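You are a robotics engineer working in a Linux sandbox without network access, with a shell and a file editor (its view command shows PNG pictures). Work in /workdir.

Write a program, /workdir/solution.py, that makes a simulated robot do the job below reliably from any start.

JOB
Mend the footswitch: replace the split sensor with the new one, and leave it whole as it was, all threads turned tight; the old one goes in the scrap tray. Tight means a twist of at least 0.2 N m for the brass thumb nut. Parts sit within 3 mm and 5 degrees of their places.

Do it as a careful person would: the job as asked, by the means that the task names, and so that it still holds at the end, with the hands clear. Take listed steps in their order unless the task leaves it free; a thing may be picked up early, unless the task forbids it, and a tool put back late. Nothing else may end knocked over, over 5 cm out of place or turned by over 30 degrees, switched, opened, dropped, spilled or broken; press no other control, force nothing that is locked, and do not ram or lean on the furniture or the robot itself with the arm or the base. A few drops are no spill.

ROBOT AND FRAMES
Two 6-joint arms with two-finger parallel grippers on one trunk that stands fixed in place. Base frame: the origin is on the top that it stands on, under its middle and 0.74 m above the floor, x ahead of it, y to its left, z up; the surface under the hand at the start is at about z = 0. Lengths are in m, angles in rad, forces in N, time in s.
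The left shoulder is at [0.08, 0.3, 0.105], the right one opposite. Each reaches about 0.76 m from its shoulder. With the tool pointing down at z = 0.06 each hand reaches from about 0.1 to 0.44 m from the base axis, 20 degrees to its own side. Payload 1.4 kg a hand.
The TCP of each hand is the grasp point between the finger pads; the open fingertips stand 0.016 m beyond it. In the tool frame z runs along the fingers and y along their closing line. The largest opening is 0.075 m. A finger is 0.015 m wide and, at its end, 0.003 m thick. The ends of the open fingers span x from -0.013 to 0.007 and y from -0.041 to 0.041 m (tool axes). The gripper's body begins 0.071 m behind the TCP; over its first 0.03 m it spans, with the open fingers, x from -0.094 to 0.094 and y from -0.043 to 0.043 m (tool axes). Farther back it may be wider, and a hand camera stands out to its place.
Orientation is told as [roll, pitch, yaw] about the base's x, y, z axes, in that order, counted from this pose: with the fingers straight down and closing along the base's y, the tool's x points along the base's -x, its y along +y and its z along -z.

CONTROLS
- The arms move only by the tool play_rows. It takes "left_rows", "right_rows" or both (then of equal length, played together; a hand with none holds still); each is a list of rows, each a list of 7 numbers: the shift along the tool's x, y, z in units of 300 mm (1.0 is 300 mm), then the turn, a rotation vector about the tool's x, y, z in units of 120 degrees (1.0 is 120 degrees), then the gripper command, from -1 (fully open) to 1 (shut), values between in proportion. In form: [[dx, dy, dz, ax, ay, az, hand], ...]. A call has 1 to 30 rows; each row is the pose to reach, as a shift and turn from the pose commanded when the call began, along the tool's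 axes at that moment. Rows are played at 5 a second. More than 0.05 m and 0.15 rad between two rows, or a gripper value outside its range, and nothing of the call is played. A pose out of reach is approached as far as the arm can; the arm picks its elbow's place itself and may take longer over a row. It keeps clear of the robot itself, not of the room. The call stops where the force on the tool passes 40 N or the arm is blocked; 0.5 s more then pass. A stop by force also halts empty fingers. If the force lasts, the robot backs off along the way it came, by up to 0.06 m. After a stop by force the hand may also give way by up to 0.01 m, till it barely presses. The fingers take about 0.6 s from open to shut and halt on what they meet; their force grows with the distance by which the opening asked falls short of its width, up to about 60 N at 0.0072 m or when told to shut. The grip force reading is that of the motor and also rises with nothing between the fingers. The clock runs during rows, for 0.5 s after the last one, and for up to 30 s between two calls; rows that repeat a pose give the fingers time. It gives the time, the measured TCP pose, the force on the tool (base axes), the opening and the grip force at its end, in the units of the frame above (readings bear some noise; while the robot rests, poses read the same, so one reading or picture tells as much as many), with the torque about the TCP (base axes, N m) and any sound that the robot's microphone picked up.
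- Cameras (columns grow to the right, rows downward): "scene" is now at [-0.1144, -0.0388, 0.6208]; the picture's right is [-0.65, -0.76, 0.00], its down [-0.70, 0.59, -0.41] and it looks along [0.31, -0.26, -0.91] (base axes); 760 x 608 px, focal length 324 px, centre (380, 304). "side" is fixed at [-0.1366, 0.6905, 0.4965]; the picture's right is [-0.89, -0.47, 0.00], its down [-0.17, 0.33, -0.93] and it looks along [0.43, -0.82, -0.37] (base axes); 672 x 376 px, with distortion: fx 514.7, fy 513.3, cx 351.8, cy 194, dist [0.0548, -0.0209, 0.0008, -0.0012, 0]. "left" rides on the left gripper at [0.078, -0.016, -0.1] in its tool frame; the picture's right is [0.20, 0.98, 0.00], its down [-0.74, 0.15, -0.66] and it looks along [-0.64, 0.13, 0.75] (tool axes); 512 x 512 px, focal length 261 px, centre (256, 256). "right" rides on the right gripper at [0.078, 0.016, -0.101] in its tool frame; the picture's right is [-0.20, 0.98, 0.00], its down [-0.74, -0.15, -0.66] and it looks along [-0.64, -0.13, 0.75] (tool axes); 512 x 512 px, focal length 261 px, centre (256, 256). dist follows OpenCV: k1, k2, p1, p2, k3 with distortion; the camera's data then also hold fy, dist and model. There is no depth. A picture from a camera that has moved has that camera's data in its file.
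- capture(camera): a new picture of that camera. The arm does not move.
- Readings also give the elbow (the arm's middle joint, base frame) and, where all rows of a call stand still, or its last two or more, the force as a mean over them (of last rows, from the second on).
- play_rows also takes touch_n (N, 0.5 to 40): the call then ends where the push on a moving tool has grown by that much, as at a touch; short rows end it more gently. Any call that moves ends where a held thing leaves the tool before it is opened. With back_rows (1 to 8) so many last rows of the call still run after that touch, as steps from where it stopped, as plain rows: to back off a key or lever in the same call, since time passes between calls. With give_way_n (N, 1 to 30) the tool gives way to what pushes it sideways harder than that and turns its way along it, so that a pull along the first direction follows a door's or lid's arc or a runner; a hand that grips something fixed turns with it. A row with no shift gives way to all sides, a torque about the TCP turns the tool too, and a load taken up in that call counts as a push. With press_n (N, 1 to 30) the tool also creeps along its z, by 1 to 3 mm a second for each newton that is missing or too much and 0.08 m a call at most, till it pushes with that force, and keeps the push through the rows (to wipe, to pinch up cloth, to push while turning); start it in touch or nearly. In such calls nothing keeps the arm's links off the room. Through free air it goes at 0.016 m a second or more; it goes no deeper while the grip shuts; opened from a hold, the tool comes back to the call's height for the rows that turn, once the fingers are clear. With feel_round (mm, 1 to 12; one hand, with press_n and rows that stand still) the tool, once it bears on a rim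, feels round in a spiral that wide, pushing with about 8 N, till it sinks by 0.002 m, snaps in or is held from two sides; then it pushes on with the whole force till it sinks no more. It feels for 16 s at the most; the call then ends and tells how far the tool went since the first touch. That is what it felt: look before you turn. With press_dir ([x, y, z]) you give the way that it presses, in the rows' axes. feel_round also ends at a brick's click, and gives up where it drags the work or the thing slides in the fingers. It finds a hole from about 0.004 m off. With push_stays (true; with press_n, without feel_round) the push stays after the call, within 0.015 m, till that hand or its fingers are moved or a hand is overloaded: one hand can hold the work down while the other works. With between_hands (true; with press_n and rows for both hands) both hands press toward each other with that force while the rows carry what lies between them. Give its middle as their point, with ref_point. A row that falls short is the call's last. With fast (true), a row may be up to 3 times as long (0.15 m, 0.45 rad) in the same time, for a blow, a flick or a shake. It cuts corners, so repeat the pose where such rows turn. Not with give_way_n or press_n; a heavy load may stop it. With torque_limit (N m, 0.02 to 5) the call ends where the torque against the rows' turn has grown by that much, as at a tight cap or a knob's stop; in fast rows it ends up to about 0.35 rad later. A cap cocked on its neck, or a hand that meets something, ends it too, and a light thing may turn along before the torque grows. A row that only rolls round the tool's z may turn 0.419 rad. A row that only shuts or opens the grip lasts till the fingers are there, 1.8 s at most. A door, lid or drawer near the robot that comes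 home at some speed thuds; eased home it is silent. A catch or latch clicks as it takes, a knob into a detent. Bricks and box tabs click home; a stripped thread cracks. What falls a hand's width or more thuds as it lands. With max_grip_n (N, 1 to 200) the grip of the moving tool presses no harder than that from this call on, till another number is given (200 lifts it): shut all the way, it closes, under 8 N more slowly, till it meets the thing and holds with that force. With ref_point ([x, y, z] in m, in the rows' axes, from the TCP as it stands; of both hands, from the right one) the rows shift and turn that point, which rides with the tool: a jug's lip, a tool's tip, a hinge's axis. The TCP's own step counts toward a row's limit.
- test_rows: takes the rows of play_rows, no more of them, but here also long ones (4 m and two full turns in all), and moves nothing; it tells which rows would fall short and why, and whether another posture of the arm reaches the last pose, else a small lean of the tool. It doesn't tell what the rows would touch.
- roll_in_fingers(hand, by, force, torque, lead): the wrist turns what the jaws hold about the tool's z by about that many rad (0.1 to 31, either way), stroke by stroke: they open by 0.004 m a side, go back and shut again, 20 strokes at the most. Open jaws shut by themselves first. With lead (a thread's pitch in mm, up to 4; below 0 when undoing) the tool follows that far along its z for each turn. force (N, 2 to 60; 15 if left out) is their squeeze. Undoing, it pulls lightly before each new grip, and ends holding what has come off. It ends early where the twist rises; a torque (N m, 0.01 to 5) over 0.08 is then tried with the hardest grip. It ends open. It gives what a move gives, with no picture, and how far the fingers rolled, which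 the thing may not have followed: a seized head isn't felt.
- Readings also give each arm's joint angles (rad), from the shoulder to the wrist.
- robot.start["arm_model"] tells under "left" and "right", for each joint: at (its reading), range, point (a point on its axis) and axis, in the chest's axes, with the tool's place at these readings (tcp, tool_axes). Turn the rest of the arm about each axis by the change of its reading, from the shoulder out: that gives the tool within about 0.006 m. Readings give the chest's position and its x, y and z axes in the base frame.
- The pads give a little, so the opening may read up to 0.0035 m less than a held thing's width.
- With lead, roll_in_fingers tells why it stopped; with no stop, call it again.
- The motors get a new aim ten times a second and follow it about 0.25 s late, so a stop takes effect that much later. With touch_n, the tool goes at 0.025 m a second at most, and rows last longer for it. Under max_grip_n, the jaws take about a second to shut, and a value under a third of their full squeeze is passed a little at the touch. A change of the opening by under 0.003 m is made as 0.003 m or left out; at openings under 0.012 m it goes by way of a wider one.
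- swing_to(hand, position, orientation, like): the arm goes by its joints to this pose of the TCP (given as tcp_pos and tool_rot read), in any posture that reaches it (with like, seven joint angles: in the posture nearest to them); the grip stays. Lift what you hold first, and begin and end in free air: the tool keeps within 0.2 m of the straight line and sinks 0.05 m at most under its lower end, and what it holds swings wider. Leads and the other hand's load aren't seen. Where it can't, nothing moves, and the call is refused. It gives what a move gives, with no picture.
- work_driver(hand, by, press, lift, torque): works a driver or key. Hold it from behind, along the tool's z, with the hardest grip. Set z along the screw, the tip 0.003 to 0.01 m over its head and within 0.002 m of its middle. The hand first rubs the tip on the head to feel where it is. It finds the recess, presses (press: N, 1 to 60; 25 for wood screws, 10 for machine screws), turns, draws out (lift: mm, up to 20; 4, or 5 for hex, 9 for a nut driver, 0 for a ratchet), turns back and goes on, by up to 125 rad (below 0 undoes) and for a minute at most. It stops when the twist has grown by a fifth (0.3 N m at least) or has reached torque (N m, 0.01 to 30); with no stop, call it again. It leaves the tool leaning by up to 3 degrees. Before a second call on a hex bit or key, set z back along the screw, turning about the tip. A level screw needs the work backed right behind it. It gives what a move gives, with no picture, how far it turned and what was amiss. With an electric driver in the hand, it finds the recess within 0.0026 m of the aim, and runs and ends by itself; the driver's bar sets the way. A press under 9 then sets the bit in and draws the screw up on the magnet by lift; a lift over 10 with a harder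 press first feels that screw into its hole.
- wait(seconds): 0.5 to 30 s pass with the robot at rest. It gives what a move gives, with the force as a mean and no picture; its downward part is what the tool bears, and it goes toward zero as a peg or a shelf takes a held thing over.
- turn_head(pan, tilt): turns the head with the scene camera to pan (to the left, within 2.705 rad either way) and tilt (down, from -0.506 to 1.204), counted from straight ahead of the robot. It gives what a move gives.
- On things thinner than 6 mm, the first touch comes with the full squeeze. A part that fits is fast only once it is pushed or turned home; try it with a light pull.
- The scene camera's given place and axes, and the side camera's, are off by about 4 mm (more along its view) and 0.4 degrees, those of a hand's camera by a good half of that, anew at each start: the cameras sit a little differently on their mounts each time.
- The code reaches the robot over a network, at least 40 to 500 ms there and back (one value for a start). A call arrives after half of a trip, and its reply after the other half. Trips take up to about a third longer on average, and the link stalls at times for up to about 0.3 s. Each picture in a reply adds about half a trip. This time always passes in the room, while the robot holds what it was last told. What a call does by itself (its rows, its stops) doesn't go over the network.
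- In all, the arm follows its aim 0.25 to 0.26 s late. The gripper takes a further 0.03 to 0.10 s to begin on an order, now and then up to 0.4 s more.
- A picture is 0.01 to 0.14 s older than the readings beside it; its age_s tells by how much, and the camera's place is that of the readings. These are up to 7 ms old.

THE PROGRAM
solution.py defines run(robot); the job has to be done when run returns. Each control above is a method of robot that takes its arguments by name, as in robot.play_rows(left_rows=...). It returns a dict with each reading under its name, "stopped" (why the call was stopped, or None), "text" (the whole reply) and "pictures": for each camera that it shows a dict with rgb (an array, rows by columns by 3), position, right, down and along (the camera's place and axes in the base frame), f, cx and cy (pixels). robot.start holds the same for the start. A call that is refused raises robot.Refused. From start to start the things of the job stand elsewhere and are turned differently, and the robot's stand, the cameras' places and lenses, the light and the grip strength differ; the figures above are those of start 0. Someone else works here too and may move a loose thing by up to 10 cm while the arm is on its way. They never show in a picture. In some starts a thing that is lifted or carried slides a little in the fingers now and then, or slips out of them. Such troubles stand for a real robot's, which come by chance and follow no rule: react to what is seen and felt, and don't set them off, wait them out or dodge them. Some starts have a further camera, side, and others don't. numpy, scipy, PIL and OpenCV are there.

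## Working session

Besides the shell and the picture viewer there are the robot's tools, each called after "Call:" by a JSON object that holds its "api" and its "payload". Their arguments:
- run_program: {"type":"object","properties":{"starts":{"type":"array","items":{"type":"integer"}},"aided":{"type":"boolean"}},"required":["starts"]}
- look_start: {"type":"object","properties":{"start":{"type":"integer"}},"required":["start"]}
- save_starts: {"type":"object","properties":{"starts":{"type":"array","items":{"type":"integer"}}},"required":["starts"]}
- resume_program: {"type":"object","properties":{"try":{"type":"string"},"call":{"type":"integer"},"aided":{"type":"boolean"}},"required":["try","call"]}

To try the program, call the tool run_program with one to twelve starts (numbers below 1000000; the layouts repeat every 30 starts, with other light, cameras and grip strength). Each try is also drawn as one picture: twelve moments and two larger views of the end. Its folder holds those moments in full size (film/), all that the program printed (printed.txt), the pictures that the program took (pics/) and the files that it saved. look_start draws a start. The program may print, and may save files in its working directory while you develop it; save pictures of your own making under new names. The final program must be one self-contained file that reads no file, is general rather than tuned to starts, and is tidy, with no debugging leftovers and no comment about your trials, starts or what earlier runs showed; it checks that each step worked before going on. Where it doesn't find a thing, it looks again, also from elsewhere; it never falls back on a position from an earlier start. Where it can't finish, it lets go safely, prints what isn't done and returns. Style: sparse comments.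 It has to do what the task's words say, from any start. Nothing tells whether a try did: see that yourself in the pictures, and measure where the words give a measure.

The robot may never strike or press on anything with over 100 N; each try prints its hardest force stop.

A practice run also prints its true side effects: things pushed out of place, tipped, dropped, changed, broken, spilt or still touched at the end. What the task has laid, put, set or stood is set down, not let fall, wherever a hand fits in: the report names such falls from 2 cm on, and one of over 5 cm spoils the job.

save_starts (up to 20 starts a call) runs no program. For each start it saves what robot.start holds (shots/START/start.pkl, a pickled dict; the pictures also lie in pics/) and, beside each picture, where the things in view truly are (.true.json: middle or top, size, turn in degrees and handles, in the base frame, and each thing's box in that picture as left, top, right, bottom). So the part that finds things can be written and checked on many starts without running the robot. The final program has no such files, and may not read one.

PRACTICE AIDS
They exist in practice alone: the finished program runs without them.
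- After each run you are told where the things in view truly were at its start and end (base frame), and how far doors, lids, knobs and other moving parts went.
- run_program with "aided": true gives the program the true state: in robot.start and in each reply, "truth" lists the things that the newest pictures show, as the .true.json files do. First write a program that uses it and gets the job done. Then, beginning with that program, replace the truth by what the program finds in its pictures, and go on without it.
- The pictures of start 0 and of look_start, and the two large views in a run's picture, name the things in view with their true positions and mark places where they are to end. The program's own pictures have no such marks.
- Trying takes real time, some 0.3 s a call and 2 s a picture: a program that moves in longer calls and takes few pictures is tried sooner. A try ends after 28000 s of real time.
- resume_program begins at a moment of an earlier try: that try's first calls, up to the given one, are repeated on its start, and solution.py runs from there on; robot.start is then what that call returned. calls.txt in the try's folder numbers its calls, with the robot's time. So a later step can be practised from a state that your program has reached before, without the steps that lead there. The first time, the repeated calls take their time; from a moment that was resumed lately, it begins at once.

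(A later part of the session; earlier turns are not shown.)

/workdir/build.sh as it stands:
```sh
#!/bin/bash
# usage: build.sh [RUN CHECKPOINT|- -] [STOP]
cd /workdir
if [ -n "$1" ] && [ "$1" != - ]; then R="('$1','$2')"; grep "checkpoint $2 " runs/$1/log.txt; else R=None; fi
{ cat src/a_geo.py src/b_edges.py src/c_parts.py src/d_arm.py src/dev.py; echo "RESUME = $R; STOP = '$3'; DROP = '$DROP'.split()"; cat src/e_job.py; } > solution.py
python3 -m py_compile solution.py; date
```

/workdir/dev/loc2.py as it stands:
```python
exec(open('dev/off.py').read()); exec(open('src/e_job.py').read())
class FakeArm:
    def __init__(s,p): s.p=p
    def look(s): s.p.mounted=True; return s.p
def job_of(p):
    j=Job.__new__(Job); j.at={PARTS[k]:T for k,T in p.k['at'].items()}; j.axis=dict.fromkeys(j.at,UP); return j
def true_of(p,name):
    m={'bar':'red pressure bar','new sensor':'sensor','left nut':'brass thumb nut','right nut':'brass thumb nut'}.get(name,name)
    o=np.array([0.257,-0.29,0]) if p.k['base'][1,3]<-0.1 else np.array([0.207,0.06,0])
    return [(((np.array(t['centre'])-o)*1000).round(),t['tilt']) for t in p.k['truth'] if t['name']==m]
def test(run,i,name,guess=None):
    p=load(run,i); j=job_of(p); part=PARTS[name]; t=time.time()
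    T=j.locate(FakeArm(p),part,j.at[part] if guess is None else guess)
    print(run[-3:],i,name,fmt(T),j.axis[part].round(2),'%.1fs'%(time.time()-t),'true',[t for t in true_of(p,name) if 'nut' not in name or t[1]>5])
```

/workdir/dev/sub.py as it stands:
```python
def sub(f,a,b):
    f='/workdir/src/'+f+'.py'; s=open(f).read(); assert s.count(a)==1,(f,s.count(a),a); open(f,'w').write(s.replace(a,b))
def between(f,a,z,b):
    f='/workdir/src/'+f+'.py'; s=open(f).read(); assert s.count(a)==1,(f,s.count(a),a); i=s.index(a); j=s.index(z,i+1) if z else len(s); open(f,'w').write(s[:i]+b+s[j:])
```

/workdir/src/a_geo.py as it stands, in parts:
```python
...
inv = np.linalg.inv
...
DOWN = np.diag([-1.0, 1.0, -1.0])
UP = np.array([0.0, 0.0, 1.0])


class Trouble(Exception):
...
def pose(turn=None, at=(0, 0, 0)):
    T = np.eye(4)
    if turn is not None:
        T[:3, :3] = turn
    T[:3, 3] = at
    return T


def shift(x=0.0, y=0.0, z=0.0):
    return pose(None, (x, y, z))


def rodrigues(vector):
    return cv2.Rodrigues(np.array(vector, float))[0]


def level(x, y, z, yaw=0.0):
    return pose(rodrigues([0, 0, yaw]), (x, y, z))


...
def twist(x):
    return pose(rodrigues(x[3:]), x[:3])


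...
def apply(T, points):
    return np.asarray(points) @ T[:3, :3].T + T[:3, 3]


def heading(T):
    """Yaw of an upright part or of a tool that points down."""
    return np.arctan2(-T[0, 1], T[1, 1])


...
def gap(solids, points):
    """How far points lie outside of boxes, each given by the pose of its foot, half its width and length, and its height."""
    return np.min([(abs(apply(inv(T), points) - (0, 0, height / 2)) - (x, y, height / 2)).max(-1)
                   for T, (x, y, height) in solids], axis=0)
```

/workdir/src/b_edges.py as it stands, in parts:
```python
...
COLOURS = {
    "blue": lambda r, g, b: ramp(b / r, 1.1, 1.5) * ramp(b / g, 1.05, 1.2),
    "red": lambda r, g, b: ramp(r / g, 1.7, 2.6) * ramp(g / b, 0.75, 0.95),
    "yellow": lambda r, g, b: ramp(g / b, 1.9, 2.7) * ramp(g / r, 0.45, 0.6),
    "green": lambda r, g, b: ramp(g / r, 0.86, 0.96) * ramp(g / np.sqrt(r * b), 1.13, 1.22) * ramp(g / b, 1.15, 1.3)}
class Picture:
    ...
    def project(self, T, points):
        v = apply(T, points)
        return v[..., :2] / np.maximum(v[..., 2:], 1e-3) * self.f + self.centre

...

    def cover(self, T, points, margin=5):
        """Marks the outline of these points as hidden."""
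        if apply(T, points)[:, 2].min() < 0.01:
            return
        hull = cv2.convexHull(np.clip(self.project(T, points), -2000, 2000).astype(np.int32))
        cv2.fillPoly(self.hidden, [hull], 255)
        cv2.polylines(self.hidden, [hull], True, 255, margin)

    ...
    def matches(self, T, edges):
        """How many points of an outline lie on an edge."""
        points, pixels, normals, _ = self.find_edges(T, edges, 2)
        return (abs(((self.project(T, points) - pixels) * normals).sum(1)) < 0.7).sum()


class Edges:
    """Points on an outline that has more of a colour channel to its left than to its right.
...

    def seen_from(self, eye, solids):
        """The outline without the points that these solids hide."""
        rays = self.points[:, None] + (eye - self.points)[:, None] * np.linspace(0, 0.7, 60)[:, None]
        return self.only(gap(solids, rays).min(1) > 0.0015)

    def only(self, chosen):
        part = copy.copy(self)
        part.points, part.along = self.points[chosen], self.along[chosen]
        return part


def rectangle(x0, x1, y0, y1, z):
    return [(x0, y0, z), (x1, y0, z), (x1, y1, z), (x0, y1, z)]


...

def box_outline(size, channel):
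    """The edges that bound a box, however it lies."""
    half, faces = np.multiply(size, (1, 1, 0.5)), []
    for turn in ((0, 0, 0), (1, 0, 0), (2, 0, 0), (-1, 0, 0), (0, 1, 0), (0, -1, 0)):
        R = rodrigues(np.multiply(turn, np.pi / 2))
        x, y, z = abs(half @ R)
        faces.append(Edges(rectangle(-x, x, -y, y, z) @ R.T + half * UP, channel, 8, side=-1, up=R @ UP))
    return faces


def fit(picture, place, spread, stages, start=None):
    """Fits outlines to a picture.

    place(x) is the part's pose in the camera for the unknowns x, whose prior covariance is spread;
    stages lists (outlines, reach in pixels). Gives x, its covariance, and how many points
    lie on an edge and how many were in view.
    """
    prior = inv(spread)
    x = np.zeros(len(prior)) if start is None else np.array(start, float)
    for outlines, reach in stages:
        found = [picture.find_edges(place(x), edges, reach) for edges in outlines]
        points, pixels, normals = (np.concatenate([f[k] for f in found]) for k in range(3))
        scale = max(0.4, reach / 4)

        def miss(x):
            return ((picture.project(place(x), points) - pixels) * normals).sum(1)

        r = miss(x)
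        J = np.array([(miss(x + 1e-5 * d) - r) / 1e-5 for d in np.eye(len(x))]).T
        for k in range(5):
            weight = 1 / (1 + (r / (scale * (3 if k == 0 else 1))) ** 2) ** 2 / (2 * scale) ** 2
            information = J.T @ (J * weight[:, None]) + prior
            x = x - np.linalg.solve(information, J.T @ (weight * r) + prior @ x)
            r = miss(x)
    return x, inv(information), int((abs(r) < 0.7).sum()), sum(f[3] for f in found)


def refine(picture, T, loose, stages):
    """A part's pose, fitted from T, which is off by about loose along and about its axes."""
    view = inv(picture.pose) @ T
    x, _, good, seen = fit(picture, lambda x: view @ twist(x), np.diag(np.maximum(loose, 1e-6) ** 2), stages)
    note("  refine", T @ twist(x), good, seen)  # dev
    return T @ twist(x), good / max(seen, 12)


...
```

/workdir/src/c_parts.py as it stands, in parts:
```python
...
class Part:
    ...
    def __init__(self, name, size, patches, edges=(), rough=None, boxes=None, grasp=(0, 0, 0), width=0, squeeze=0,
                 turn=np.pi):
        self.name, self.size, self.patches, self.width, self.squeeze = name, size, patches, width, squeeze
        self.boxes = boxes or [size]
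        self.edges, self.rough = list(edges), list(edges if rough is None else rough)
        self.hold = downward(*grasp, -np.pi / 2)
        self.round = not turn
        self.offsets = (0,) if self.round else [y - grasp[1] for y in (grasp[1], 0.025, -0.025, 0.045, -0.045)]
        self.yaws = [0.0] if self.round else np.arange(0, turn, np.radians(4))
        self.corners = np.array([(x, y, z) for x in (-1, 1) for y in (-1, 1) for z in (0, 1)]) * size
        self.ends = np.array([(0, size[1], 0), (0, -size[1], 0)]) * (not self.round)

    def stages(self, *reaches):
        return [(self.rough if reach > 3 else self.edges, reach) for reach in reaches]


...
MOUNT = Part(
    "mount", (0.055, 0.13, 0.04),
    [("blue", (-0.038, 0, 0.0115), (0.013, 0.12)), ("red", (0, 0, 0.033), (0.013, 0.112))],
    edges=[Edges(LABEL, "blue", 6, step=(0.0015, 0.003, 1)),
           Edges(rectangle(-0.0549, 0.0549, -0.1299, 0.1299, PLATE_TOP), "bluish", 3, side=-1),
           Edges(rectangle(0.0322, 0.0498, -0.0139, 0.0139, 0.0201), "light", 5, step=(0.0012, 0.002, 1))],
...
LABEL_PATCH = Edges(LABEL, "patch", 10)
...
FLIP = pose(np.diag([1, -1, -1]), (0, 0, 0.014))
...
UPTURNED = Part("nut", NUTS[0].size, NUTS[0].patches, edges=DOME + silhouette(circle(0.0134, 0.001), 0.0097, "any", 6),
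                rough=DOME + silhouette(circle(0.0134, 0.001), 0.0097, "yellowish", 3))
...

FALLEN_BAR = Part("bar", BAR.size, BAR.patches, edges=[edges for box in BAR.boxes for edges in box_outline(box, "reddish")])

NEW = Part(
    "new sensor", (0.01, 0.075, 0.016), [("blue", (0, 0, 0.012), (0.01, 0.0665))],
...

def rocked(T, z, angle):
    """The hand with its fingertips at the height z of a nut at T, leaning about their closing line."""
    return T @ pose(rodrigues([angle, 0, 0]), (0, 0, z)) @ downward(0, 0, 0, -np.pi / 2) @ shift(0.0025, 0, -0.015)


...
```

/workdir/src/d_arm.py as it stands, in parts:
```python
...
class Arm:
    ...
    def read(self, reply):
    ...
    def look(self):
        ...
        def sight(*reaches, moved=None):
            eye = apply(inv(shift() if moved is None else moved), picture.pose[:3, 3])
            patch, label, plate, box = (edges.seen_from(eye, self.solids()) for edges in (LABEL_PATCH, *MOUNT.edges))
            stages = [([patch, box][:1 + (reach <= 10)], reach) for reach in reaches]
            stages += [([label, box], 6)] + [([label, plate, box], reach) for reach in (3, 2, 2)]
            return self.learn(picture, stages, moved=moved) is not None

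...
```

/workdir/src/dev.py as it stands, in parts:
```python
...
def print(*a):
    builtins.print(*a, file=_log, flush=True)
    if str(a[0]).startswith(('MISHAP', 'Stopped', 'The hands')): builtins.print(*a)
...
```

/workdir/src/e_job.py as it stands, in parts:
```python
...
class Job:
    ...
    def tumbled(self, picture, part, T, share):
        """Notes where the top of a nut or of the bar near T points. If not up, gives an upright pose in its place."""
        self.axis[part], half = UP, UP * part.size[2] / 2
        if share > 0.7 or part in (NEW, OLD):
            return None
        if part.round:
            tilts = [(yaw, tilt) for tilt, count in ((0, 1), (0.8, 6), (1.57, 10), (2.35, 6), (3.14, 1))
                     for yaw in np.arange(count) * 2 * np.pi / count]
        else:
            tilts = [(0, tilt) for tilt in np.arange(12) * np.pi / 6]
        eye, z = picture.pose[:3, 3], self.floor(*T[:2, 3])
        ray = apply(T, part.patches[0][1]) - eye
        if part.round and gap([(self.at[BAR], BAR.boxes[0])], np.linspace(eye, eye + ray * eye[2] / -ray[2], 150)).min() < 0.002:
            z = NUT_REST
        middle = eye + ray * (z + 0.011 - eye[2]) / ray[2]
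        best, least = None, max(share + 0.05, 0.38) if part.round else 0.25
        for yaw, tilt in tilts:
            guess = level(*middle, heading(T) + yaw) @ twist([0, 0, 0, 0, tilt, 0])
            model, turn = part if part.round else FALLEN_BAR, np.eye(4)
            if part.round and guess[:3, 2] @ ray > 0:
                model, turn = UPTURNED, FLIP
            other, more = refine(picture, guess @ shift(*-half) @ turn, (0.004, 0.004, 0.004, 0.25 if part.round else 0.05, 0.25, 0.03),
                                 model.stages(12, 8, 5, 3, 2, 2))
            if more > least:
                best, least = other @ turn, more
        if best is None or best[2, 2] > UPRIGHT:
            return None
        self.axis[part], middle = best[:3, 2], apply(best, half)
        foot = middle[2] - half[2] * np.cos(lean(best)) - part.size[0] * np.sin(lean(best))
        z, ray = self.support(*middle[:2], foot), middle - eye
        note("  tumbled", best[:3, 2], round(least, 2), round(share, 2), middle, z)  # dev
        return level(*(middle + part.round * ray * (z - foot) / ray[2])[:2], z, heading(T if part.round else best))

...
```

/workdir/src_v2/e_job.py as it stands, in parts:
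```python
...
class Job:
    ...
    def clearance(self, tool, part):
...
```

View /workdir/pics/a.png

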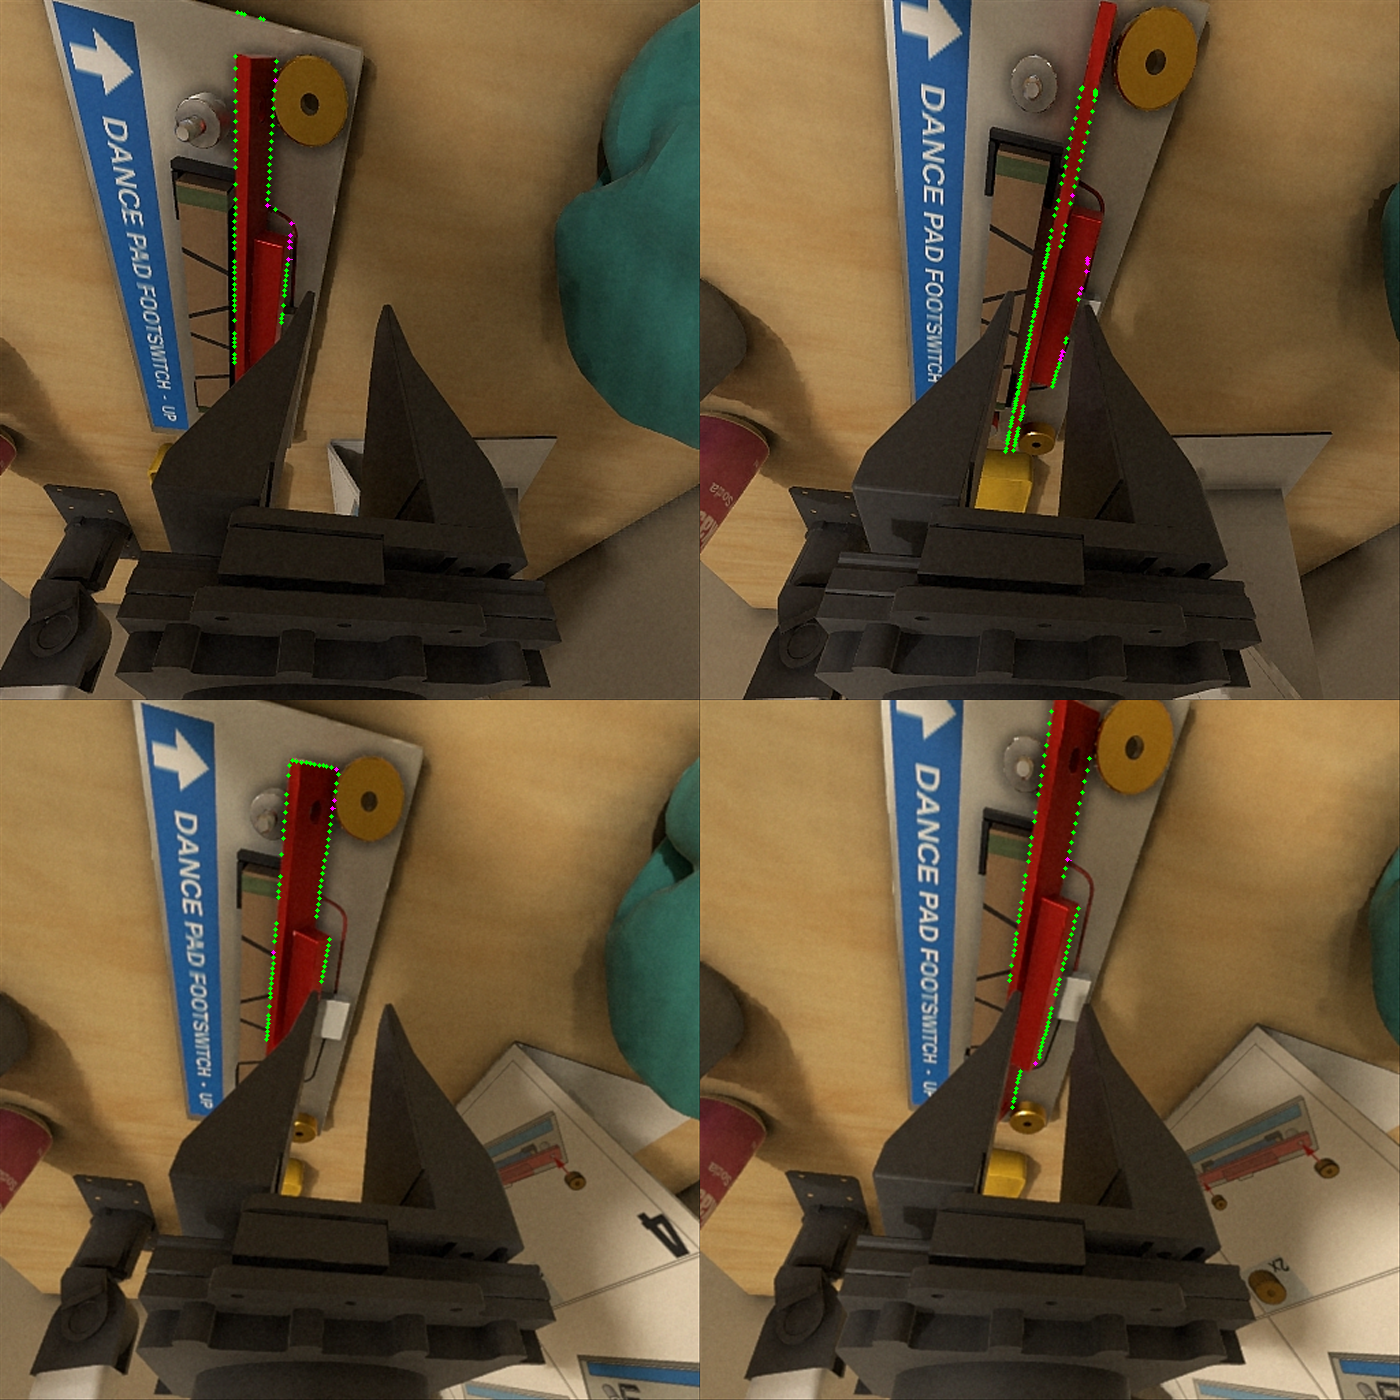

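```bash
cd /workdir && python3 - <<'E'
exec(open('/workdir/dev/sub.py').read())
between('b_edges','def box_outline','def fit(','''def box_outline(sizes, eye, channel):
    """The edges that bound a solid of such boxes as seen from eye, however it lies."""
    faces, solids = [], [(shift(), size) for size in sizes]
    for size, turn in itertools.product(sizes, ((0, 0, 0), (1, 0, 0), (2, 0, 0), (-1, 0, 0), (0, 1, 0), (0, -1, 0))):
        R, half = rodrigues(np.multiply(turn, np.pi / 2)), np.multiply(size, (1, 1, 0.5))
        x, y, z = abs(half @ R)
        edges = Edges(rectangle(-x, x, -y, y, z) @ R.T + half * UP, channel, 8, side=-1, up=R @ UP)
        faces.append(edges.only(edges.clearance(eye, solids, -0.25, 0.25) > -0.0003))
    return faces


''')
between('b_edges','    def seen_from','    def only','''    def clearance(self, eye, solids, begin=0.0, end=0.7):
        """How far the line from each point to the eye keeps off these solids, between two shares of its length."""
        rays = self.points[:, None] + (eye - self.points)[:, None] * np.linspace(begin, end, 60)[:, None]
        return gap(solids, rays).min(1)

''')
sub('d_arm','''            patch, label, plate, box = (edges.seen_from(eye, self.solids()) for edges in (LABEL_PATCH, *MOUNT.edges))
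''','''            patch, label, plate, box = (edges.only(edges.clearance(eye, self.solids()) > 0.0015)
                                        for edges in (LABEL_PATCH, *MOUNT.edges))
''')
between('c_parts','FALLEN_BAR = ','NEW = Part','')
sub('c_parts','''def rocked(T, z, angle):''','''def fit_fallen(picture, part, T):
    """The pose of a nut or of the bar, fitted from a guess T at how it has fallen, and the share that fits."""
    if part.round:
        model, turn = (part, np.eye(4)) if apply(inv(T), picture.pose[:3, 3])[2] > 0.007 else (UPTURNED, FLIP)
        T, share = refine(picture, T @ turn, (0.004, 0.004, 0.004, 0.25, 0.25, 0.03), model.stages(12, 8, 5, 3, 2, 2))
        return T @ turn, share
    for reaches in ((12, 8, 5, 3), (3, 2, 2)):
        edges = box_outline(part.boxes, apply(inv(T), picture.pose[:3, 3]), "reddish")
        T, share = refine(picture, T, (0.003, 0.005, 0.003, 0.03, 0.2, 0.03), [(edges, reach) for reach in reaches])
    return T, share


def rocked(T, z, angle):''')
between('e_job','''        if part.round:
            tilts = [''','''        eye, z = picture''','''        if part.round:
            guesses = [(0, yaw, tilt) for tilt, count in ((0, 1), (0.8, 6), (1.57, 10), (2.35, 6), (3.14, 1))
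                       for yaw in np.arange(count) * 2 * np.pi / count]
        else:
            guesses = itertools.product((0, 0.013, -0.013, 0.026, -0.026), [0], (0, 1, -1, 1.57, -1.57, 2.4, -2.4))
''')
between('e_job','''        for yaw, tilt in tilts:''','''        if best is None or best[2, 2]''','''        for along, yaw, tilt in guesses:
            guess = level(*middle, heading(T) + yaw) @ twist([0, along, 0, 0, tilt, 0]) @ shift(*-half)
            other, more = fit_fallen(picture, part, guess)
            if more > least:
                best, least = other, more
''')
E
cat > /tmp/t2.py <<'E'
exec(open('dev/loc2.py').read())
QUIET=True
for run,i in (('029_start108',46),('029_start108',47),('029_start108',48),('029_start119',42),('029_start119',43),('029_start119',44),('029_start119',45)):
    try: test(run,i,'bar')
    except Exception as e: print(run,i,repr(e))
E
python3 /tmp/t2.py
```

```text
108 46 bar [26.5 7.4 10.2|0.0 0.0 0.0] [0.99 0.   0.15] 5.2s true [(array([27.,  9., 25.]), 81)]
108 47 bar [26.9 7.9 10.2|0.0 0.0 0.1] [0.99 0.   0.12] 5.0s true [(array([27.,  9., 25.]), 81)]
108 48 bar [27.0 33.0 10.2|0.0 0.0 -0.0] [ 0.99 -0.    0.16] 3.2s true [(array([27.,  9., 25.]), 81)]
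119 42 bar [15.1 34.5 10.2|0.0 0.0 0.2] [-1.   -0.    0.09] 3.5s true [(array([21.,  5., 27.]), 59)]
119 43 bar [21.9 5.4 10.2|0.0 0.0 -0.1] [0.87 0.   0.49] 3.8s true [(array([21.,  5., 27.]), 59)]
119 44 bar [20.6 7.8 11.0|0.0 0.0 0.1] [ 0.93  0.   -0.37] 3.6s true [(array([21.,  5., 27.]), 59)]
119 45 bar [21.5 4.9 10.2|0.0 0.0 -0.1] [ 0.87 -0.    0.49] 3.3s true [(array([21.,  5., 27.]), 59)]
```

```bash
cd /workdir && cat > /tmp/t2.py <<'E'
exec(open('dev/loc2.py').read())
QUIET=True
_ff=fit_fallen; R=[]
def fit_fallen(p,part,T):
    o,s=_ff(p,part,T); eye=apply(inv(o),p.pose[:3,3])
    ed=box_outline(part.boxes,eye,'reddish'); V=inv(p.pose)@o
    good=sum(p.matches(V,e) for e in ed if len(e.points))
    m=np.zeros(p.hidden.shape,np.uint8)
    for b in part.boxes:
        c=np.array([(x,y,z) for x in(-1,1) for y in(-1,1) for z in(0,1)])*b
        cv2.fillPoly(m,[cv2.convexHull(p.project(V,c).round().astype(np.int32))],1)
    red=COLOURS['red'](*(q+5 for q in p.planes))
    ov=((red-0.5)*m*(p.hidden==0)).sum()
    R.append((round(s,2),good,round(ov),o[:3,2].round(2),(apply(o,(0,0,0.0095))*1000).round())); return o,s
for run,i in (('029_start108',46),('029_start108',47),('029_start108',48),('029_start119',42),('029_start119',43),('029_start119',44),('029_start119',45)):
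    R.clear(); test(run,i,'bar')
    for k in range(3): print('   by',k,*sorted(R,key=lambda r:-r[k])[:2])
E
python3 /tmp/t2.py | sed 's/array//g; s/np.float64//g; s/np.int64//g'
```

```text
108 46 bar [26.5 7.4 10.2|0.0 0.0 0.0] [0.99 0.   0.15] 4.5s true [(([27.,  9., 25.]), 81)]
   by 0 (0.68, (68), 3032, ([0.99, 0.  , 0.15]), ([26.,  7., 23.])) (0.66, (74), 2495, ([0.99, 0.  , 0.15]), ([26., 18., 23.]))
   by 1 (0.66, (74), 2495, ([0.99, 0.  , 0.15]), ([26., 18., 23.])) (0.63, (68), 2520, ([ 0.87, -0.  , -0.49]), ([26., 18., 25.]))
   by 2 (0.61, (62), 3036, ([0.98, 0.  , 0.17]), ([25.,  7., 17.])) (0.68, (68), 3032, ([0.99, 0.  , 0.15]), ([26.,  7., 23.]))
108 47 bar [26.9 7.9 10.2|0.0 0.0 0.1] [0.99 0.   0.12] 4.1s true [(([27.,  9., 25.]), 81)]
   by 0 (0.69, (149), 2934, ([0.99, 0.  , 0.12]), ([27.,  8., 24.])) (0.67, (129), 2410, ([0.99, 0.  , 0.11]), ([27., -4., 24.]))
   by 1 (0.69, (149), 2934, ([0.99, 0.  , 0.12]), ([27.,  8., 24.])) (0.67, (129), 2410, ([0.99, 0.  , 0.11]), ([27., -4., 24.]))
   by 2 (0.69, (149), 2934, ([0.99, 0.  , 0.12]), ([27.,  8., 24.])) (0.66, (127), 2719, ([0.99, 0.  , 0.11]), ([27., 18., 24.]))
108 48 bar [27.0 33.0 10.2|0.0 0.0 -0.0] [ 0.99 -0.    0.16] 3.9s true [(([27.,  9., 25.]), 81)]
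   by 0 (0.58, (39), 1951, ([ 0.99, -0.  ,  0.16]), ([27., 33., 23.])) (0.48, (45), 2949, ([ 0.99, -0.  ,  0.12]), ([27.,  8., 25.]))
   by 1 (0.48, (45), 2949, ([ 0.99, -0.  ,  0.12]), ([27.,  8., 25.])) (0.58, (39), 1951, ([ 0.99, -0.  ,  0.16]), ([27., 33., 23.]))
   by 2 (0.48, (45), 2949, ([ 0.99, -0.  ,  0.12]), ([27.,  8., 25.])) (0.34, (36), 2783, ([1.  , 0.02, 0.03]), ([26., 17., 23.]))
119 42 bar [15.1 34.5 10.2|0.0 0.0 0.2] [-1.   -0.    0.09] 4.2s true [(([21.,  5., 27.]), 59)]
   by 0 (0.74, (67), 3004, ([0.87, 0.  , 0.5 ]), ([21.,  4., 21.])) (0.74, (27), 1560, ([-1.  , -0.  ,  0.09]), ([15., 34., 20.]))
   by 1 (0.62, (70), 2234, ([-0.56,  0.02, -0.83]), ([16.,  5., 25.])) (0.74, (67), 3004, ([0.87, 0.  , 0.5 ]), ([21.,  4., 21.]))
   by 2 (0.74, (67), 3004, ([0.87, 0.  , 0.5 ]), ([21.,  4., 21.])) (0.65, (57), 2976, ([ 0.81,  0.  , -0.58]), ([21.,  4., 25.]))
119 43 bar [21.9 5.4 10.2|0.0 0.0 -0.1] [0.87 0.   0.49] 4.5s true [(([21.,  5., 27.]), 59)]
   by 0 (0.7, (106), 3761, ([0.87, 0.  , 0.49]), ([22.,  5., 24.])) (0.59, (92), 2484, ([0.18, 0.01, 0.98]), ([ 25., -19.,  18.]))
   by 1 (0.7, (106), 3761, ([0.87, 0.  , 0.49]), ([22.,  5., 24.])) (0.53, (106), 1634, ([-0.58, -0.  ,  0.81]), ([19., 26., 18.]))
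   by 2 (0.7, (106), 3761, ([0.87, 0.  , 0.49]), ([22.,  5., 24.])) (0.52, (82), 3442, ([ 0.86, -0.01,  0.5 ]), ([23., -6., 18.]))
119 44 bar [20.6 7.8 11.0|0.0 0.0 0.1] [ 0.93  0.   -0.37] 4.3s true [(([21.,  5., 27.]), 59)]
   by 0 (0.62, (82), 3814, ([ 0.93,  0.  , -0.37]), ([21.,  8., 29.])) (0.61, (78), 3868, ([0.87, 0.  , 0.49]), ([22.,  8., 23.]))
   by 1 (0.62, (82), 3814, ([ 0.93,  0.  , -0.37]), ([21.,  8., 29.])) (0.61, (78), 3868, ([0.87, 0.  , 0.49]), ([22.,  8., 23.]))
   by 2 (0.61, (78), 3868, ([0.87, 0.  , 0.49]), ([22.,  8., 23.])) (0.62, (82), 3814, ([ 0.93,  0.  , -0.37]), ([21.,  8., 29.]))
119 45 bar [21.5 4.9 10.2|0.0 0.0 -0.1] [ 0.87 -0.    0.49] 3.9s true [(([21.,  5., 27.]), 59)]
   by 0 (0.68, (79), 5170, ([ 0.87, -0.  ,  0.49]), ([22.,  5., 25.])) (0.5, (44), 3387, ([ 0.77, -0.01, -0.64]), ([23., 30., 20.]))
   by 1 (0.68, (79), 5170, ([ 0.87, -0.  ,  0.49]), ([22.,  5., 25.])) (0.35, (62), 1223, ([-0.4 , -0.  , -0.92]), ([ 22., -23.,  20.]))
   by 2 (0.68, (79), 5170, ([ 0.87, -0.  ,  0.49]), ([22.,  5., 25.])) (0.49, (56), 4686, ([ 0.87, -0.  ,  0.49]), ([22., 19., 24.]))
```

```bash
cd /workdir && python3 - <<'E'
exec(open('/workdir/dev/sub.py').read())
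between('c_parts','def fit_fallen','def rocked','''def fit_fallen(picture, part, T):
    """The pose of a nut or of the bar, fitted from a guess T at how it has fallen, and a score for the fit."""
    if part.round:
        model, turn = (part, np.eye(4)) if apply(inv(T), picture.pose[:3, 3])[2] > 0.007 else (UPTURNED, FLIP)
        T, share = refine(picture, T @ turn, (0.004, 0.004, 0.004, 0.25, 0.25, 0.03), model.stages(12, 8, 5, 3, 2, 2))
        return T @ turn, share
    for reaches in ((12, 8, 5, 3), (3, 2, 2)):
        edges = box_outline(part.boxes, apply(inv(T), picture.pose[:3, 3]), "reddish")
        T, share = refine(picture, T, (0.003, 0.005, 0.003, 0.03, 0.2, 0.03), [(edges, reach) for reach in reaches])
    inside = np.zeros_like(picture.hidden)
    for box in part.boxes:
        cv2.fillPoly(inside, [picture.hull(inv(picture.pose) @ T, CORNERS * box)], 1)
    red = COLOURS["red"](*(plane[inside > picture.hidden] + 5 for plane in picture.planes))
    return T, (red - 0.5).sum() * (share > 0.3)


''')
sub('c_parts','''        self.corners = np.array([(x, y, z) for x in (-1, 1) for y in (-1, 1) for z in (0, 1)]) * size
''','''        self.corners = CORNERS * size
''')
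sub('a_geo','''UP = np.array([0.0, 0.0, 1.0])
''','''UP = np.array([0.0, 0.0, 1.0])
CORNERS = np.array(list(itertools.product((-1, 1), (-1, 1), (0, 1))))
''')
sub('b_edges','''    def cover(self, T, points, margin=5):''','''    def hull(self, T, points):
        return cv2.convexHull(np.clip(self.project(T, points), -2000, 2000).astype(np.int32))

    def cover(self, T, points, margin=5):''')
sub('b_edges','''        hull = cv2.convexHull(np.clip(self.project(T, points), -2000, 2000).astype(np.int32))
        cv2.fillPoly''','''        hull = self.hull(T, points)
        cv2.fillPoly''')
sub('e_job','''        best, least = None, max(share + 0.05, 0.38) if part.round else 0.25
''','''        best, least = None, max(share + 0.05, 0.38)
''')
E
cat > /tmp/t2.py <<'E'
exec(open('dev/loc2.py').read())
QUIET=True
for run,i in (('029_start108',46),('029_start108',47),('029_start108',48),('029_start119',42),('029_start119',43),('029_start119',44),('029_start119',45)):
    test(run,i,'bar')
E
python3 /tmp/t2.py; cat dev/locbench.py
```

```text
108 46 bar [26.5 7.4 10.2|0.0 0.0 0.0] [0.99 0.   0.15] 3.3s true [(array([27.,  9., 25.]), 81)]
108 47 bar [26.9 7.9 10.2|0.0 0.0 0.1] [0.99 0.   0.12] 3.2s true [(array([27.,  9., 25.]), 81)]
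108 48 bar [26.7 8.3 11.0|0.0 0.0 0.0] [ 0.99 -0.    0.12] 3.1s true [(array([27.,  9., 25.]), 81)]
119 42 bar [20.5 4.0 10.2|0.0 0.0 0.0] [ 0.81  0.   -0.58] 3.4s true [(array([21.,  5., 27.]), 59)]
119 43 bar [21.9 5.4 10.2|0.0 0.0 -0.1] [0.87 0.   0.49] 3.7s true [(array([21.,  5., 27.]), 59)]
119 44 bar [21.7 8.0 10.2|0.0 0.0 0.0] [0.87 0.   0.49] 3.6s true [(array([21.,  5., 27.]), 59)]
119 45 bar [21.5 4.9 10.2|0.0 0.0 -0.1] [ 0.87 -0.    0.49] 3.2s true [(array([21.,  5., 27.]), 59)]
exec(open('dev/off.py').read())
import glob,os
src=open('src/e_job.py').read(); exec(src[:src.index('def run(')])
QUIET=True
def variants():
    def bands(span): return [Edges([(0.009 * s, 0.0665 * s, 0.016), (-0.009 * s, 0.0665 * s, 0.016)], "blue", 6, step=0.001, closed=False, span=span) for s in (1,-1)]
    def sides(k): return [e for s in (1,-1) for e in silhouette([(0.01 * s, -0.064 * s, 0), (0.01 * s, 0.064 * s, 0)], 0.016, "bluish", closed=False)[:k]]
    return {'old':sides(2)+bands(1),'both2':sides(2)+bands(2),'far2':sides(1)+bands(2)}
class A:
    def look(s): s.p.mounted=True; return s.p
res={}
from multiprocessing import Pool
def work(run):
    out=[]
    log=open(f'runs/{run}/log.txt').read().split('\n')
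    for i,l in enumerate(log):
        if l.startswith('  spot new sensor') and log[i-1].startswith('  pic'):
            n=int(log[i-1].split()[1]); p=load(run,n)
            tr={t['name']:t for t in p.k['truth']}
            if 'sensor' not in tr or not p.k['mounted']: continue
            m=tr.get('sensor mount') or mm
            mm=m
            t=tr['sensor']; c=np.array(t['centre'])-np.array(m['centre'])*[1,1,0]-[0,0,0.008]
            row=[]
            for name,edges in variants().items():
                NEW.edges=NEW.rough=edges
                job=Job.__new__(Job); job.at={PARTS[k]:T for k,T in p.k['at'].items()}
                a=A(); a.p=p
                T=job.locate(a,NEW,job.at[NEW])
                d=None if T is None else (inv(T)@np.r_[c,1])[:3]*1000
                row.append((name,d,None if T is None else np.degrees(lean(T))))
            out.append((run,n,int(p.tool[2,3]*1000),t['tilt'],row))
    return out
runs=[os.path.basename(r) for r in sorted(glob.glob('runs/021_*')+glob.glob('runs/024_*'))]
def safe(r):
    try: return work(r)
    except Exception as e: print(r,repr(e)); return []
with Pool(4) as P: R=sum(P.map(safe,runs),[])
for run,n,z,tilt,row in R:
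    if any(d is None or abs(d).max()>2.5 or abs(l-tilt)>1.5 for _,d,l in row): print(run,n,z,tilt,*['%s %s %s'%(a,None if d is None else d.round(1),l and round(l,1)) for a,d,l in row])
for k in range(3):
    D=np.array([r[4][k][1] for r in R if r[4][k][1] is not None]); print(R[0][4][k][0],len(D),len(R),D.mean(0),D.std(0),abs(D).max(0))
```

```bash
cd /workdir && DROP="bar" ./build.sh - -
```

```text
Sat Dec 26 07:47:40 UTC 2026
```

Call:
{"api": "run_program", "payload": {"starts": [108,119,121,113,129], "aided": true}}

```text
start 108: the program ran to its end; ended at 924 s after 464 calls; force stops 0; side effects: none; picture: runs/030_start108/film.png
truly, at the start (base frame, m): sensor middle [0.249, 0.412, 0.008], turned 37.0 degrees; red pressure bar middle [0.207, 0.06, 0.037], turned -90.0 degrees; brass thumb nut middle [0.207, 0.157, 0.039], turned -90.0 degrees; brass thumb nut middle [0.207, -0.037, 0.039], turned -90.0 degrees; split sensor middle [0.207, 0.06, 0.019], turned -90.0 degrees; scrap tray top [0.204, -0.195, 0.004], turned -88.0 degrees; footswitch leaflet middle [0.433, -0.245, 0.133], turned -75.0 degrees; teal t-shirt middle [0.48, 0.184, 0.046], its own corners (two of the hem, then the upper outer ends) [[0.579, 0.141, 0.002], [0.547, 0.16, 0.002], [0.577, 0.223, 0.031], [0.576, 0.21, 0.004]], the middle of its top edge [0.422, 0.205, 0.079], 13% lying open; scrap tray middle [0.204, -0.195, 0.014], turned -88.0 degrees; blue lead middle [0.294, -0.545, 0.003]; blue jack plug middle [0.167, -0.523, 0.007], turned 94.0 degrees; green lead middle [0.294, 0.57, 0.003]; sensor mount middle [0.207, 0.06, 0.022], turned -90.0 degrees; blue jack plug middle [0.167, -0.567, 0.007], turned -94.0 degrees; green jack plug middle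 [0.167, 0.548, 0.007], turned -101.0 degrees; empty drink can middle [0.002, -0.12, 0.058], turned -15.0 degrees
truly, at the end (base frame, m): sensor middle [0.207, 0.061, 0.019], turned -90.0 degrees; red pressure bar middle [0.206, 0.061, 0.037], turned -90.0 degrees; brass thumb nut middle [0.207, 0.157, 0.039], turned -62.0 degrees; brass thumb nut middle [0.207, -0.037, 0.039], turned 102.0 degrees; split sensor middle [0.202, -0.199, 0.012], turned -88.0 degrees; scrap tray top [0.2, -0.195, 0.004], turned -89.0 degrees; footswitch leaflet middle [0.433, -0.245, 0.133], turned -75.0 degrees; blue jack plug middle [0.167, -0.523, 0.007], turned 94.0 degrees; blue lead middle [0.294, -0.545, 0.003]; scrap tray middle [0.2, -0.195, 0.014], turned -89.0 degrees; green lead middle [0.294, 0.57, 0.003]; green jack plug middle [0.167, 0.548, 0.007], turned -101.0 degrees; blue jack plug middle [0.167, -0.567, 0.007], turned -94.0 degrees; green jack plug middle [0.167, 0.592, 0.007], turned -111.0 degrees; teal t-shirt middle [0.48, 0.184, 0.046], its own corners (two of the hem, then the upper outer ends) [[0.579, 0.141, 0.002], [0.547, 0.16, 0.002], [0.577, 0.223, 0.031], [0.576, 0.21, 0.004]], the middle of its top edge [0.422, 0.205, 0.079], 13% lying open; yellow jack plug middle [0.167, 0.618, 0.007], turned -114.0 degrees
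MISHAP the bar slipped out
MISHAP the bar had fallen over
MISHAP the bar slipped out
MISHAP the bar slipped out

start 119: the program ran to its end; ended at 296 s after 117 calls; force stops 0; side effects: none; picture: runs/030_start119/film.png
truly, at the start (base frame, m): sensor middle [0.201, 0.369, 0.008], turned -118.0 degrees; red pressure bar middle [0.207, 0.06, 0.037], turned -90.0 degrees; brass thumb nut middle [0.207, 0.157, 0.039], turned -90.0 degrees; brass thumb nut middle [0.207, -0.037, 0.039], turned -90.0 degrees; split sensor middle [0.207, 0.06, 0.019], turned -90.0 degrees; scrap tray top [0.198, -0.218, 0.004], turned -94.0 degrees; teal t-shirt middle [0.48, 0.184, 0.046], its own corners (two of the hem, then the upper outer ends) [[0.579, 0.141, 0.002], [0.547, 0.16, 0.002], [0.577, 0.223, 0.031], [0.576, 0.21, 0.004]], the middle of its top edge [0.422, 0.205, 0.079], 13% lying open; scrap tray middle [0.198, -0.218, 0.014], turned -94.0 degrees; footswitch leaflet middle [0.439, -0.166, 0.133], turned -99.0 degrees; blue lead middle [0.294, -0.545, 0.003]; blue jack plug middle [0.167, -0.523, 0.007], turned 94.0 degrees; green lead middle [0.294, 0.57, 0.003]; blue jack plug middle [0.167, -0.567, 0.007], turned -94.0 degrees; sensor mount middle [0.207, 0.06, 0.022], turned -90.0 degrees; green jack plug middle [0.167, 0.548, 0.007], turned -101.0 degrees; empty drink can middle [0.002, -0.12, 0.058], turned -15.0 degrees
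truly, at the end (base frame, m): sensor middle [0.201, 0.369, 0.008], turned -118.0 degrees; red pressure bar middle [0.291, 0.1, 0.01], turned -91.0 degrees; brass thumb nut middle [0.243, 0.172, 0.018], turned -25.0 degrees; brass thumb nut middle [0.243, -0.05, 0.018], turned 130.0 degrees; split sensor middle [0.207, 0.06, 0.019], turned -90.0 degrees; scrap tray top [0.198, -0.218, 0.004], turned -94.0 degrees; scrap tray middle [0.198, -0.218, 0.014], turned -94.0 degrees; footswitch leaflet middle [0.439, -0.166, 0.133], turned -99.0 degrees; green lead middle [0.294, 0.57, 0.003]; green jack plug middle [0.167, 0.548, 0.007], turned -101.0 degrees; blue lead middle [0.294, -0.545, 0.003]; green jack plug middle [0.167, 0.592, 0.007], turned -111.0 degrees; teal t-shirt middle [0.48, 0.184, 0.046], its own corners (two of the hem, then the upper outer ends) [[0.579, 0.141, 0.002], [0.547, 0.16, 0.002], [0.577, 0.223, 0.031], [0.576, 0.21, 0.004]], the middle of its top edge [0.422, 0.205, 0.079], 13% lying open; blue jack plug middle [0.167, -0.523, 0.007], turned 94.0 degrees; yellow jack plug middle [0.167, 0.618, 0.007], turned -114.0 degrees; blue jack plug middle [0.167, -0.567, 0.007], turned -94.0 degrees
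Stopped: there is no room to turn the bar over. Not done: take off the bar; scrap the split sensor; fit the new sensor; put back the bar; put back and tighten the left nut; put back and tighten the right nut.

start 121: the program ran to its end; ended at 923 s after 409 calls; force stops 0; side effects: none; picture: runs/030_start121/film.png
truly, at the start (base frame, m): sensor middle [0.249, -0.09, 0.008], turned 161.0 degrees; red pressure bar middle [0.257, -0.29, 0.037], turned -90.0 degrees; brass thumb nut middle [0.257, -0.193, 0.039], turned -90.0 degrees; brass thumb nut middle [0.257, -0.387, 0.039], turned -90.0 degrees; split sensor middle [0.257, -0.29, 0.019], turned -90.0 degrees; scrap tray top [0.219, -0.568, 0.004], turned -72.0 degrees; yellow lead middle [0.344, 0.29, 0.003]; red lead middle [0.344, 0.36, 0.003]; green lead middle [0.344, 0.22, 0.003]; sensor mount middle [0.257, -0.29, 0.022], turned -90.0 degrees; teal t-shirt middle [0.53, -0.166, 0.046], its own corners (two of the hem, then the upper outer ends) [[0.629, -0.209, 0.002], [0.597, -0.19, 0.002], [0.627, -0.127, 0.031], [0.626, -0.14, 0.004]], the middle of its top edge [0.472, -0.145, 0.079], 13% lying open; yellow jack plug middle [0.217, 0.312, 0.007], turned -96.0 degrees; yellow jack plug middle [0.217, 0.268, 0.007], turned -114.0 degrees; red jack plug middle [0.217, 0.338, 0.007], turned -95.0 degrees; green jack plug middle [0.217, 0.242, 0.007], turned -111.0 degrees; red jack plug middle [0.217, 0.382, 0.007], turned -95.0 degrees
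truly, at the end (base frame, m): sensor middle [0.256, -0.289, 0.019], turned 90.0 degrees; red pressure bar middle [0.256, -0.29, 0.037], turned -90.0 degrees; brass thumb nut middle [0.256, -0.193, 0.039], turned -112.0 degrees; brass thumb nut middle [0.257, -0.387, 0.039], turned -114.0 degrees; split sensor middle [0.219, -0.565, 0.012], turned -70.0 degrees; scrap tray top [0.219, -0.568, 0.004], turned -72.0 degrees; yellow lead middle [0.344, 0.29, 0.003]; red lead middle [0.344, 0.36, 0.003]; green lead middle [0.344, 0.22, 0.003]; sensor mount middle [0.257, -0.29, 0.022], turned -90.0 degrees; yellow jack plug middle [0.217, 0.312, 0.007], turned -96.0 degrees; yellow jack plug middle [0.217, 0.268, 0.007], turned -114.0 degrees; red jack plug middle [0.217, 0.338, 0.007], turned -95.0 degrees; green jack plug middle [0.217, 0.242, 0.007], turned -111.0 degrees; red jack plug middle [0.217, 0.382, 0.007], turned -95.0 degrees; green jack plug middle [0.217, 0.198, 0.007], turned -101.0 degrees
MISHAP the bar had fallen over
MISHAP the bar slipped out
MISHAP the bar had fallen over

start 113: the program ran to its end; ended at 962 s after 559 calls; force stops 0; side effects: team shirt was pushed out of place; picture: runs/030_start113/film.png
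truly, at the start (base frame, m): sensor middle [0.211, 0.354, 0.008], turned 16.0 degrees; red pressure bar middle [0.207, 0.06, 0.037], turned -90.0 degrees; brass thumb nut middle [0.207, 0.157, 0.039], turned -90.0 degrees; brass thumb nut middle [0.207, -0.037, 0.039], turned -90.0 degrees; split sensor middle [0.207, 0.06, 0.019], turned -90.0 degrees; scrap tray top [0.21, -0.224, 0.004], turned -78.0 degrees; footswitch leaflet middle [0.496, -0.238, 0.133], turned -91.0 degrees; teal t-shirt middle [0.48, 0.184, 0.046], its own corners (two of the hem, then the upper outer ends) [[0.579, 0.141, 0.002], [0.547, 0.16, 0.002], [0.577, 0.223, 0.031], [0.576, 0.21, 0.004]], the middle of its top edge [0.422, 0.205, 0.079], 13% lying open; scrap tray middle [0.21, -0.224, 0.014], turned -78.0 degrees; blue lead middle [0.294, -0.545, 0.003]; green lead middle [0.294, 0.57, 0.003]; sensor mount middle [0.207, 0.06, 0.022], turned -90.0 degrees; blue jack plug middle [0.167, -0.523, 0.007], turned 94.0 degrees; green jack plug middle [0.167, 0.548, 0.007], turned -101.0 degrees; blue jack plug middle [0.167, -0.567, 0.007], turned -94.0 degrees; yellow lead middle [0.294, 0.64, 0.003]
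truly, at the end (base frame, m): sensor middle [0.207, 0.061, 0.019], turned -90.0 degrees; red pressure bar middle [0.206, 0.06, 0.037], turned -90.0 degrees; brass thumb nut middle [0.207, 0.157, 0.039], turned -65.0 degrees; brass thumb nut middle [0.207, -0.037, 0.039], turned 37.0 degrees; split sensor middle [0.21, -0.224, 0.012], turned -78.0 degrees; scrap tray top [0.21, -0.224, 0.004], turned -78.0 degrees; scrap tray middle [0.21, -0.224, 0.014], turned -78.0 degrees; blue lead middle [0.294, -0.545, 0.003]; blue jack plug middle [0.167, -0.523, 0.007], turned 94.0 degrees; green jack plug middle [0.167, 0.548, 0.007], turned -101.0 degrees; green lead middle [0.294, 0.57, 0.003]; footswitch leaflet middle [0.496, -0.238, 0.133], turned -91.0 degrees; blue jack plug middle [0.167, -0.567, 0.007], turned -94.0 degrees; green jack plug middle [0.167, 0.592, 0.007], turned -111.0 degrees; yellow jack plug middle [0.167, 0.618, 0.007], turned -114.0 degrees; yellow lead middle [0.294, 0.64, 0.003]
MISHAP the bar had fallen over
MISHAP the bar slipped out
MISHAP the bar slipped out
MISHAP the bar had fallen over
MISHAP the bar does not sit in its place
MISHAP the bar had fallen over
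MISHAP the bar does not sit in its place
MISHAP the bar had fallen over

start 129: the program ran to its end; ended at 917 s after 435 calls; force stops 0; side effects: none; picture: runs/030_start129/film.png
truly, at the start (base frame, m): sensor middle [0.262, -0.104, 0.008], turned -94.0 degrees; red pressure bar middle [0.257, -0.34, 0.037], turned -90.0 degrees; brass thumb nut middle [0.257, -0.243, 0.039], turned -90.0 degrees; brass thumb nut middle [0.257, -0.437, 0.039], turned -90.0 degrees; split sensor middle [0.257, -0.34, 0.019], turned -90.0 degrees; scrap tray top [0.213, -0.596, 0.004], turned -80.0 degrees; red lead middle [0.344, 0.31, 0.003]; yellow lead middle [0.344, 0.24, 0.003]; teal t-shirt middle [0.53, -0.216, 0.046], its own corners (two of the hem, then the upper outer ends) [[0.629, -0.259, 0.002], [0.597, -0.24, 0.002], [0.627, -0.177, 0.031], [0.626, -0.19, 0.004]], the middle of its top edge [0.472, -0.195, 0.079], 13% lying open; green lead middle [0.344, 0.17, 0.003]; sensor mount middle [0.257, -0.34, 0.022], turned -90.0 degrees; red jack plug middle [0.217, 0.288, 0.007], turned -95.0 degrees; yellow jack plug middle [0.217, 0.262, 0.007], turned -96.0 degrees; red jack plug middle [0.217, 0.332, 0.007], turned -95.0 degrees; yellow jack plug middle [0.217, 0.218, 0.007], turned -114.0 degrees; green jack plug middle [0.217, 0.192, 0.007], turned -111.0 degrees
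truly, at the end (base frame, m): sensor middle [0.256, -0.34, 0.019], turned -90.0 degrees; red pressure bar middle [0.255, -0.339, 0.037], turned -90.0 degrees; brass thumb nut middle [0.256, -0.243, 0.039], turned -110.0 degrees; brass thumb nut middle [0.256, -0.437, 0.039], turned -118.0 degrees; split sensor middle [0.215, -0.592, 0.012], turned -78.0 degrees; scrap tray top [0.213, -0.596, 0.004], turned -80.0 degrees; sensor mount middle [0.256, -0.34, 0.022], turned -90.0 degrees; red lead middle [0.344, 0.31, 0.003]; yellow lead middle [0.344, 0.24, 0.003]; green lead middle [0.344, 0.17, 0.003]; red jack plug middle [0.217, 0.288, 0.007], turned -95.0 degrees; yellow jack plug middle [0.217, 0.262, 0.007], turned -96.0 degrees; red jack plug middle [0.217, 0.332, 0.007], turned -95.0 degrees; yellow jack plug middle [0.217, 0.218, 0.007], turned -114.0 degrees; green jack plug middle [0.217, 0.192, 0.007], turned -111.0 degrees; green jack plug middle [0.217, 0.148, 0.007], turned -101.0 degrees
MISHAP the bar slipped out
MISHAP the bar slipped out
MISHAP the bar does not sit in its place
MISHAP the bar had fallen over
```

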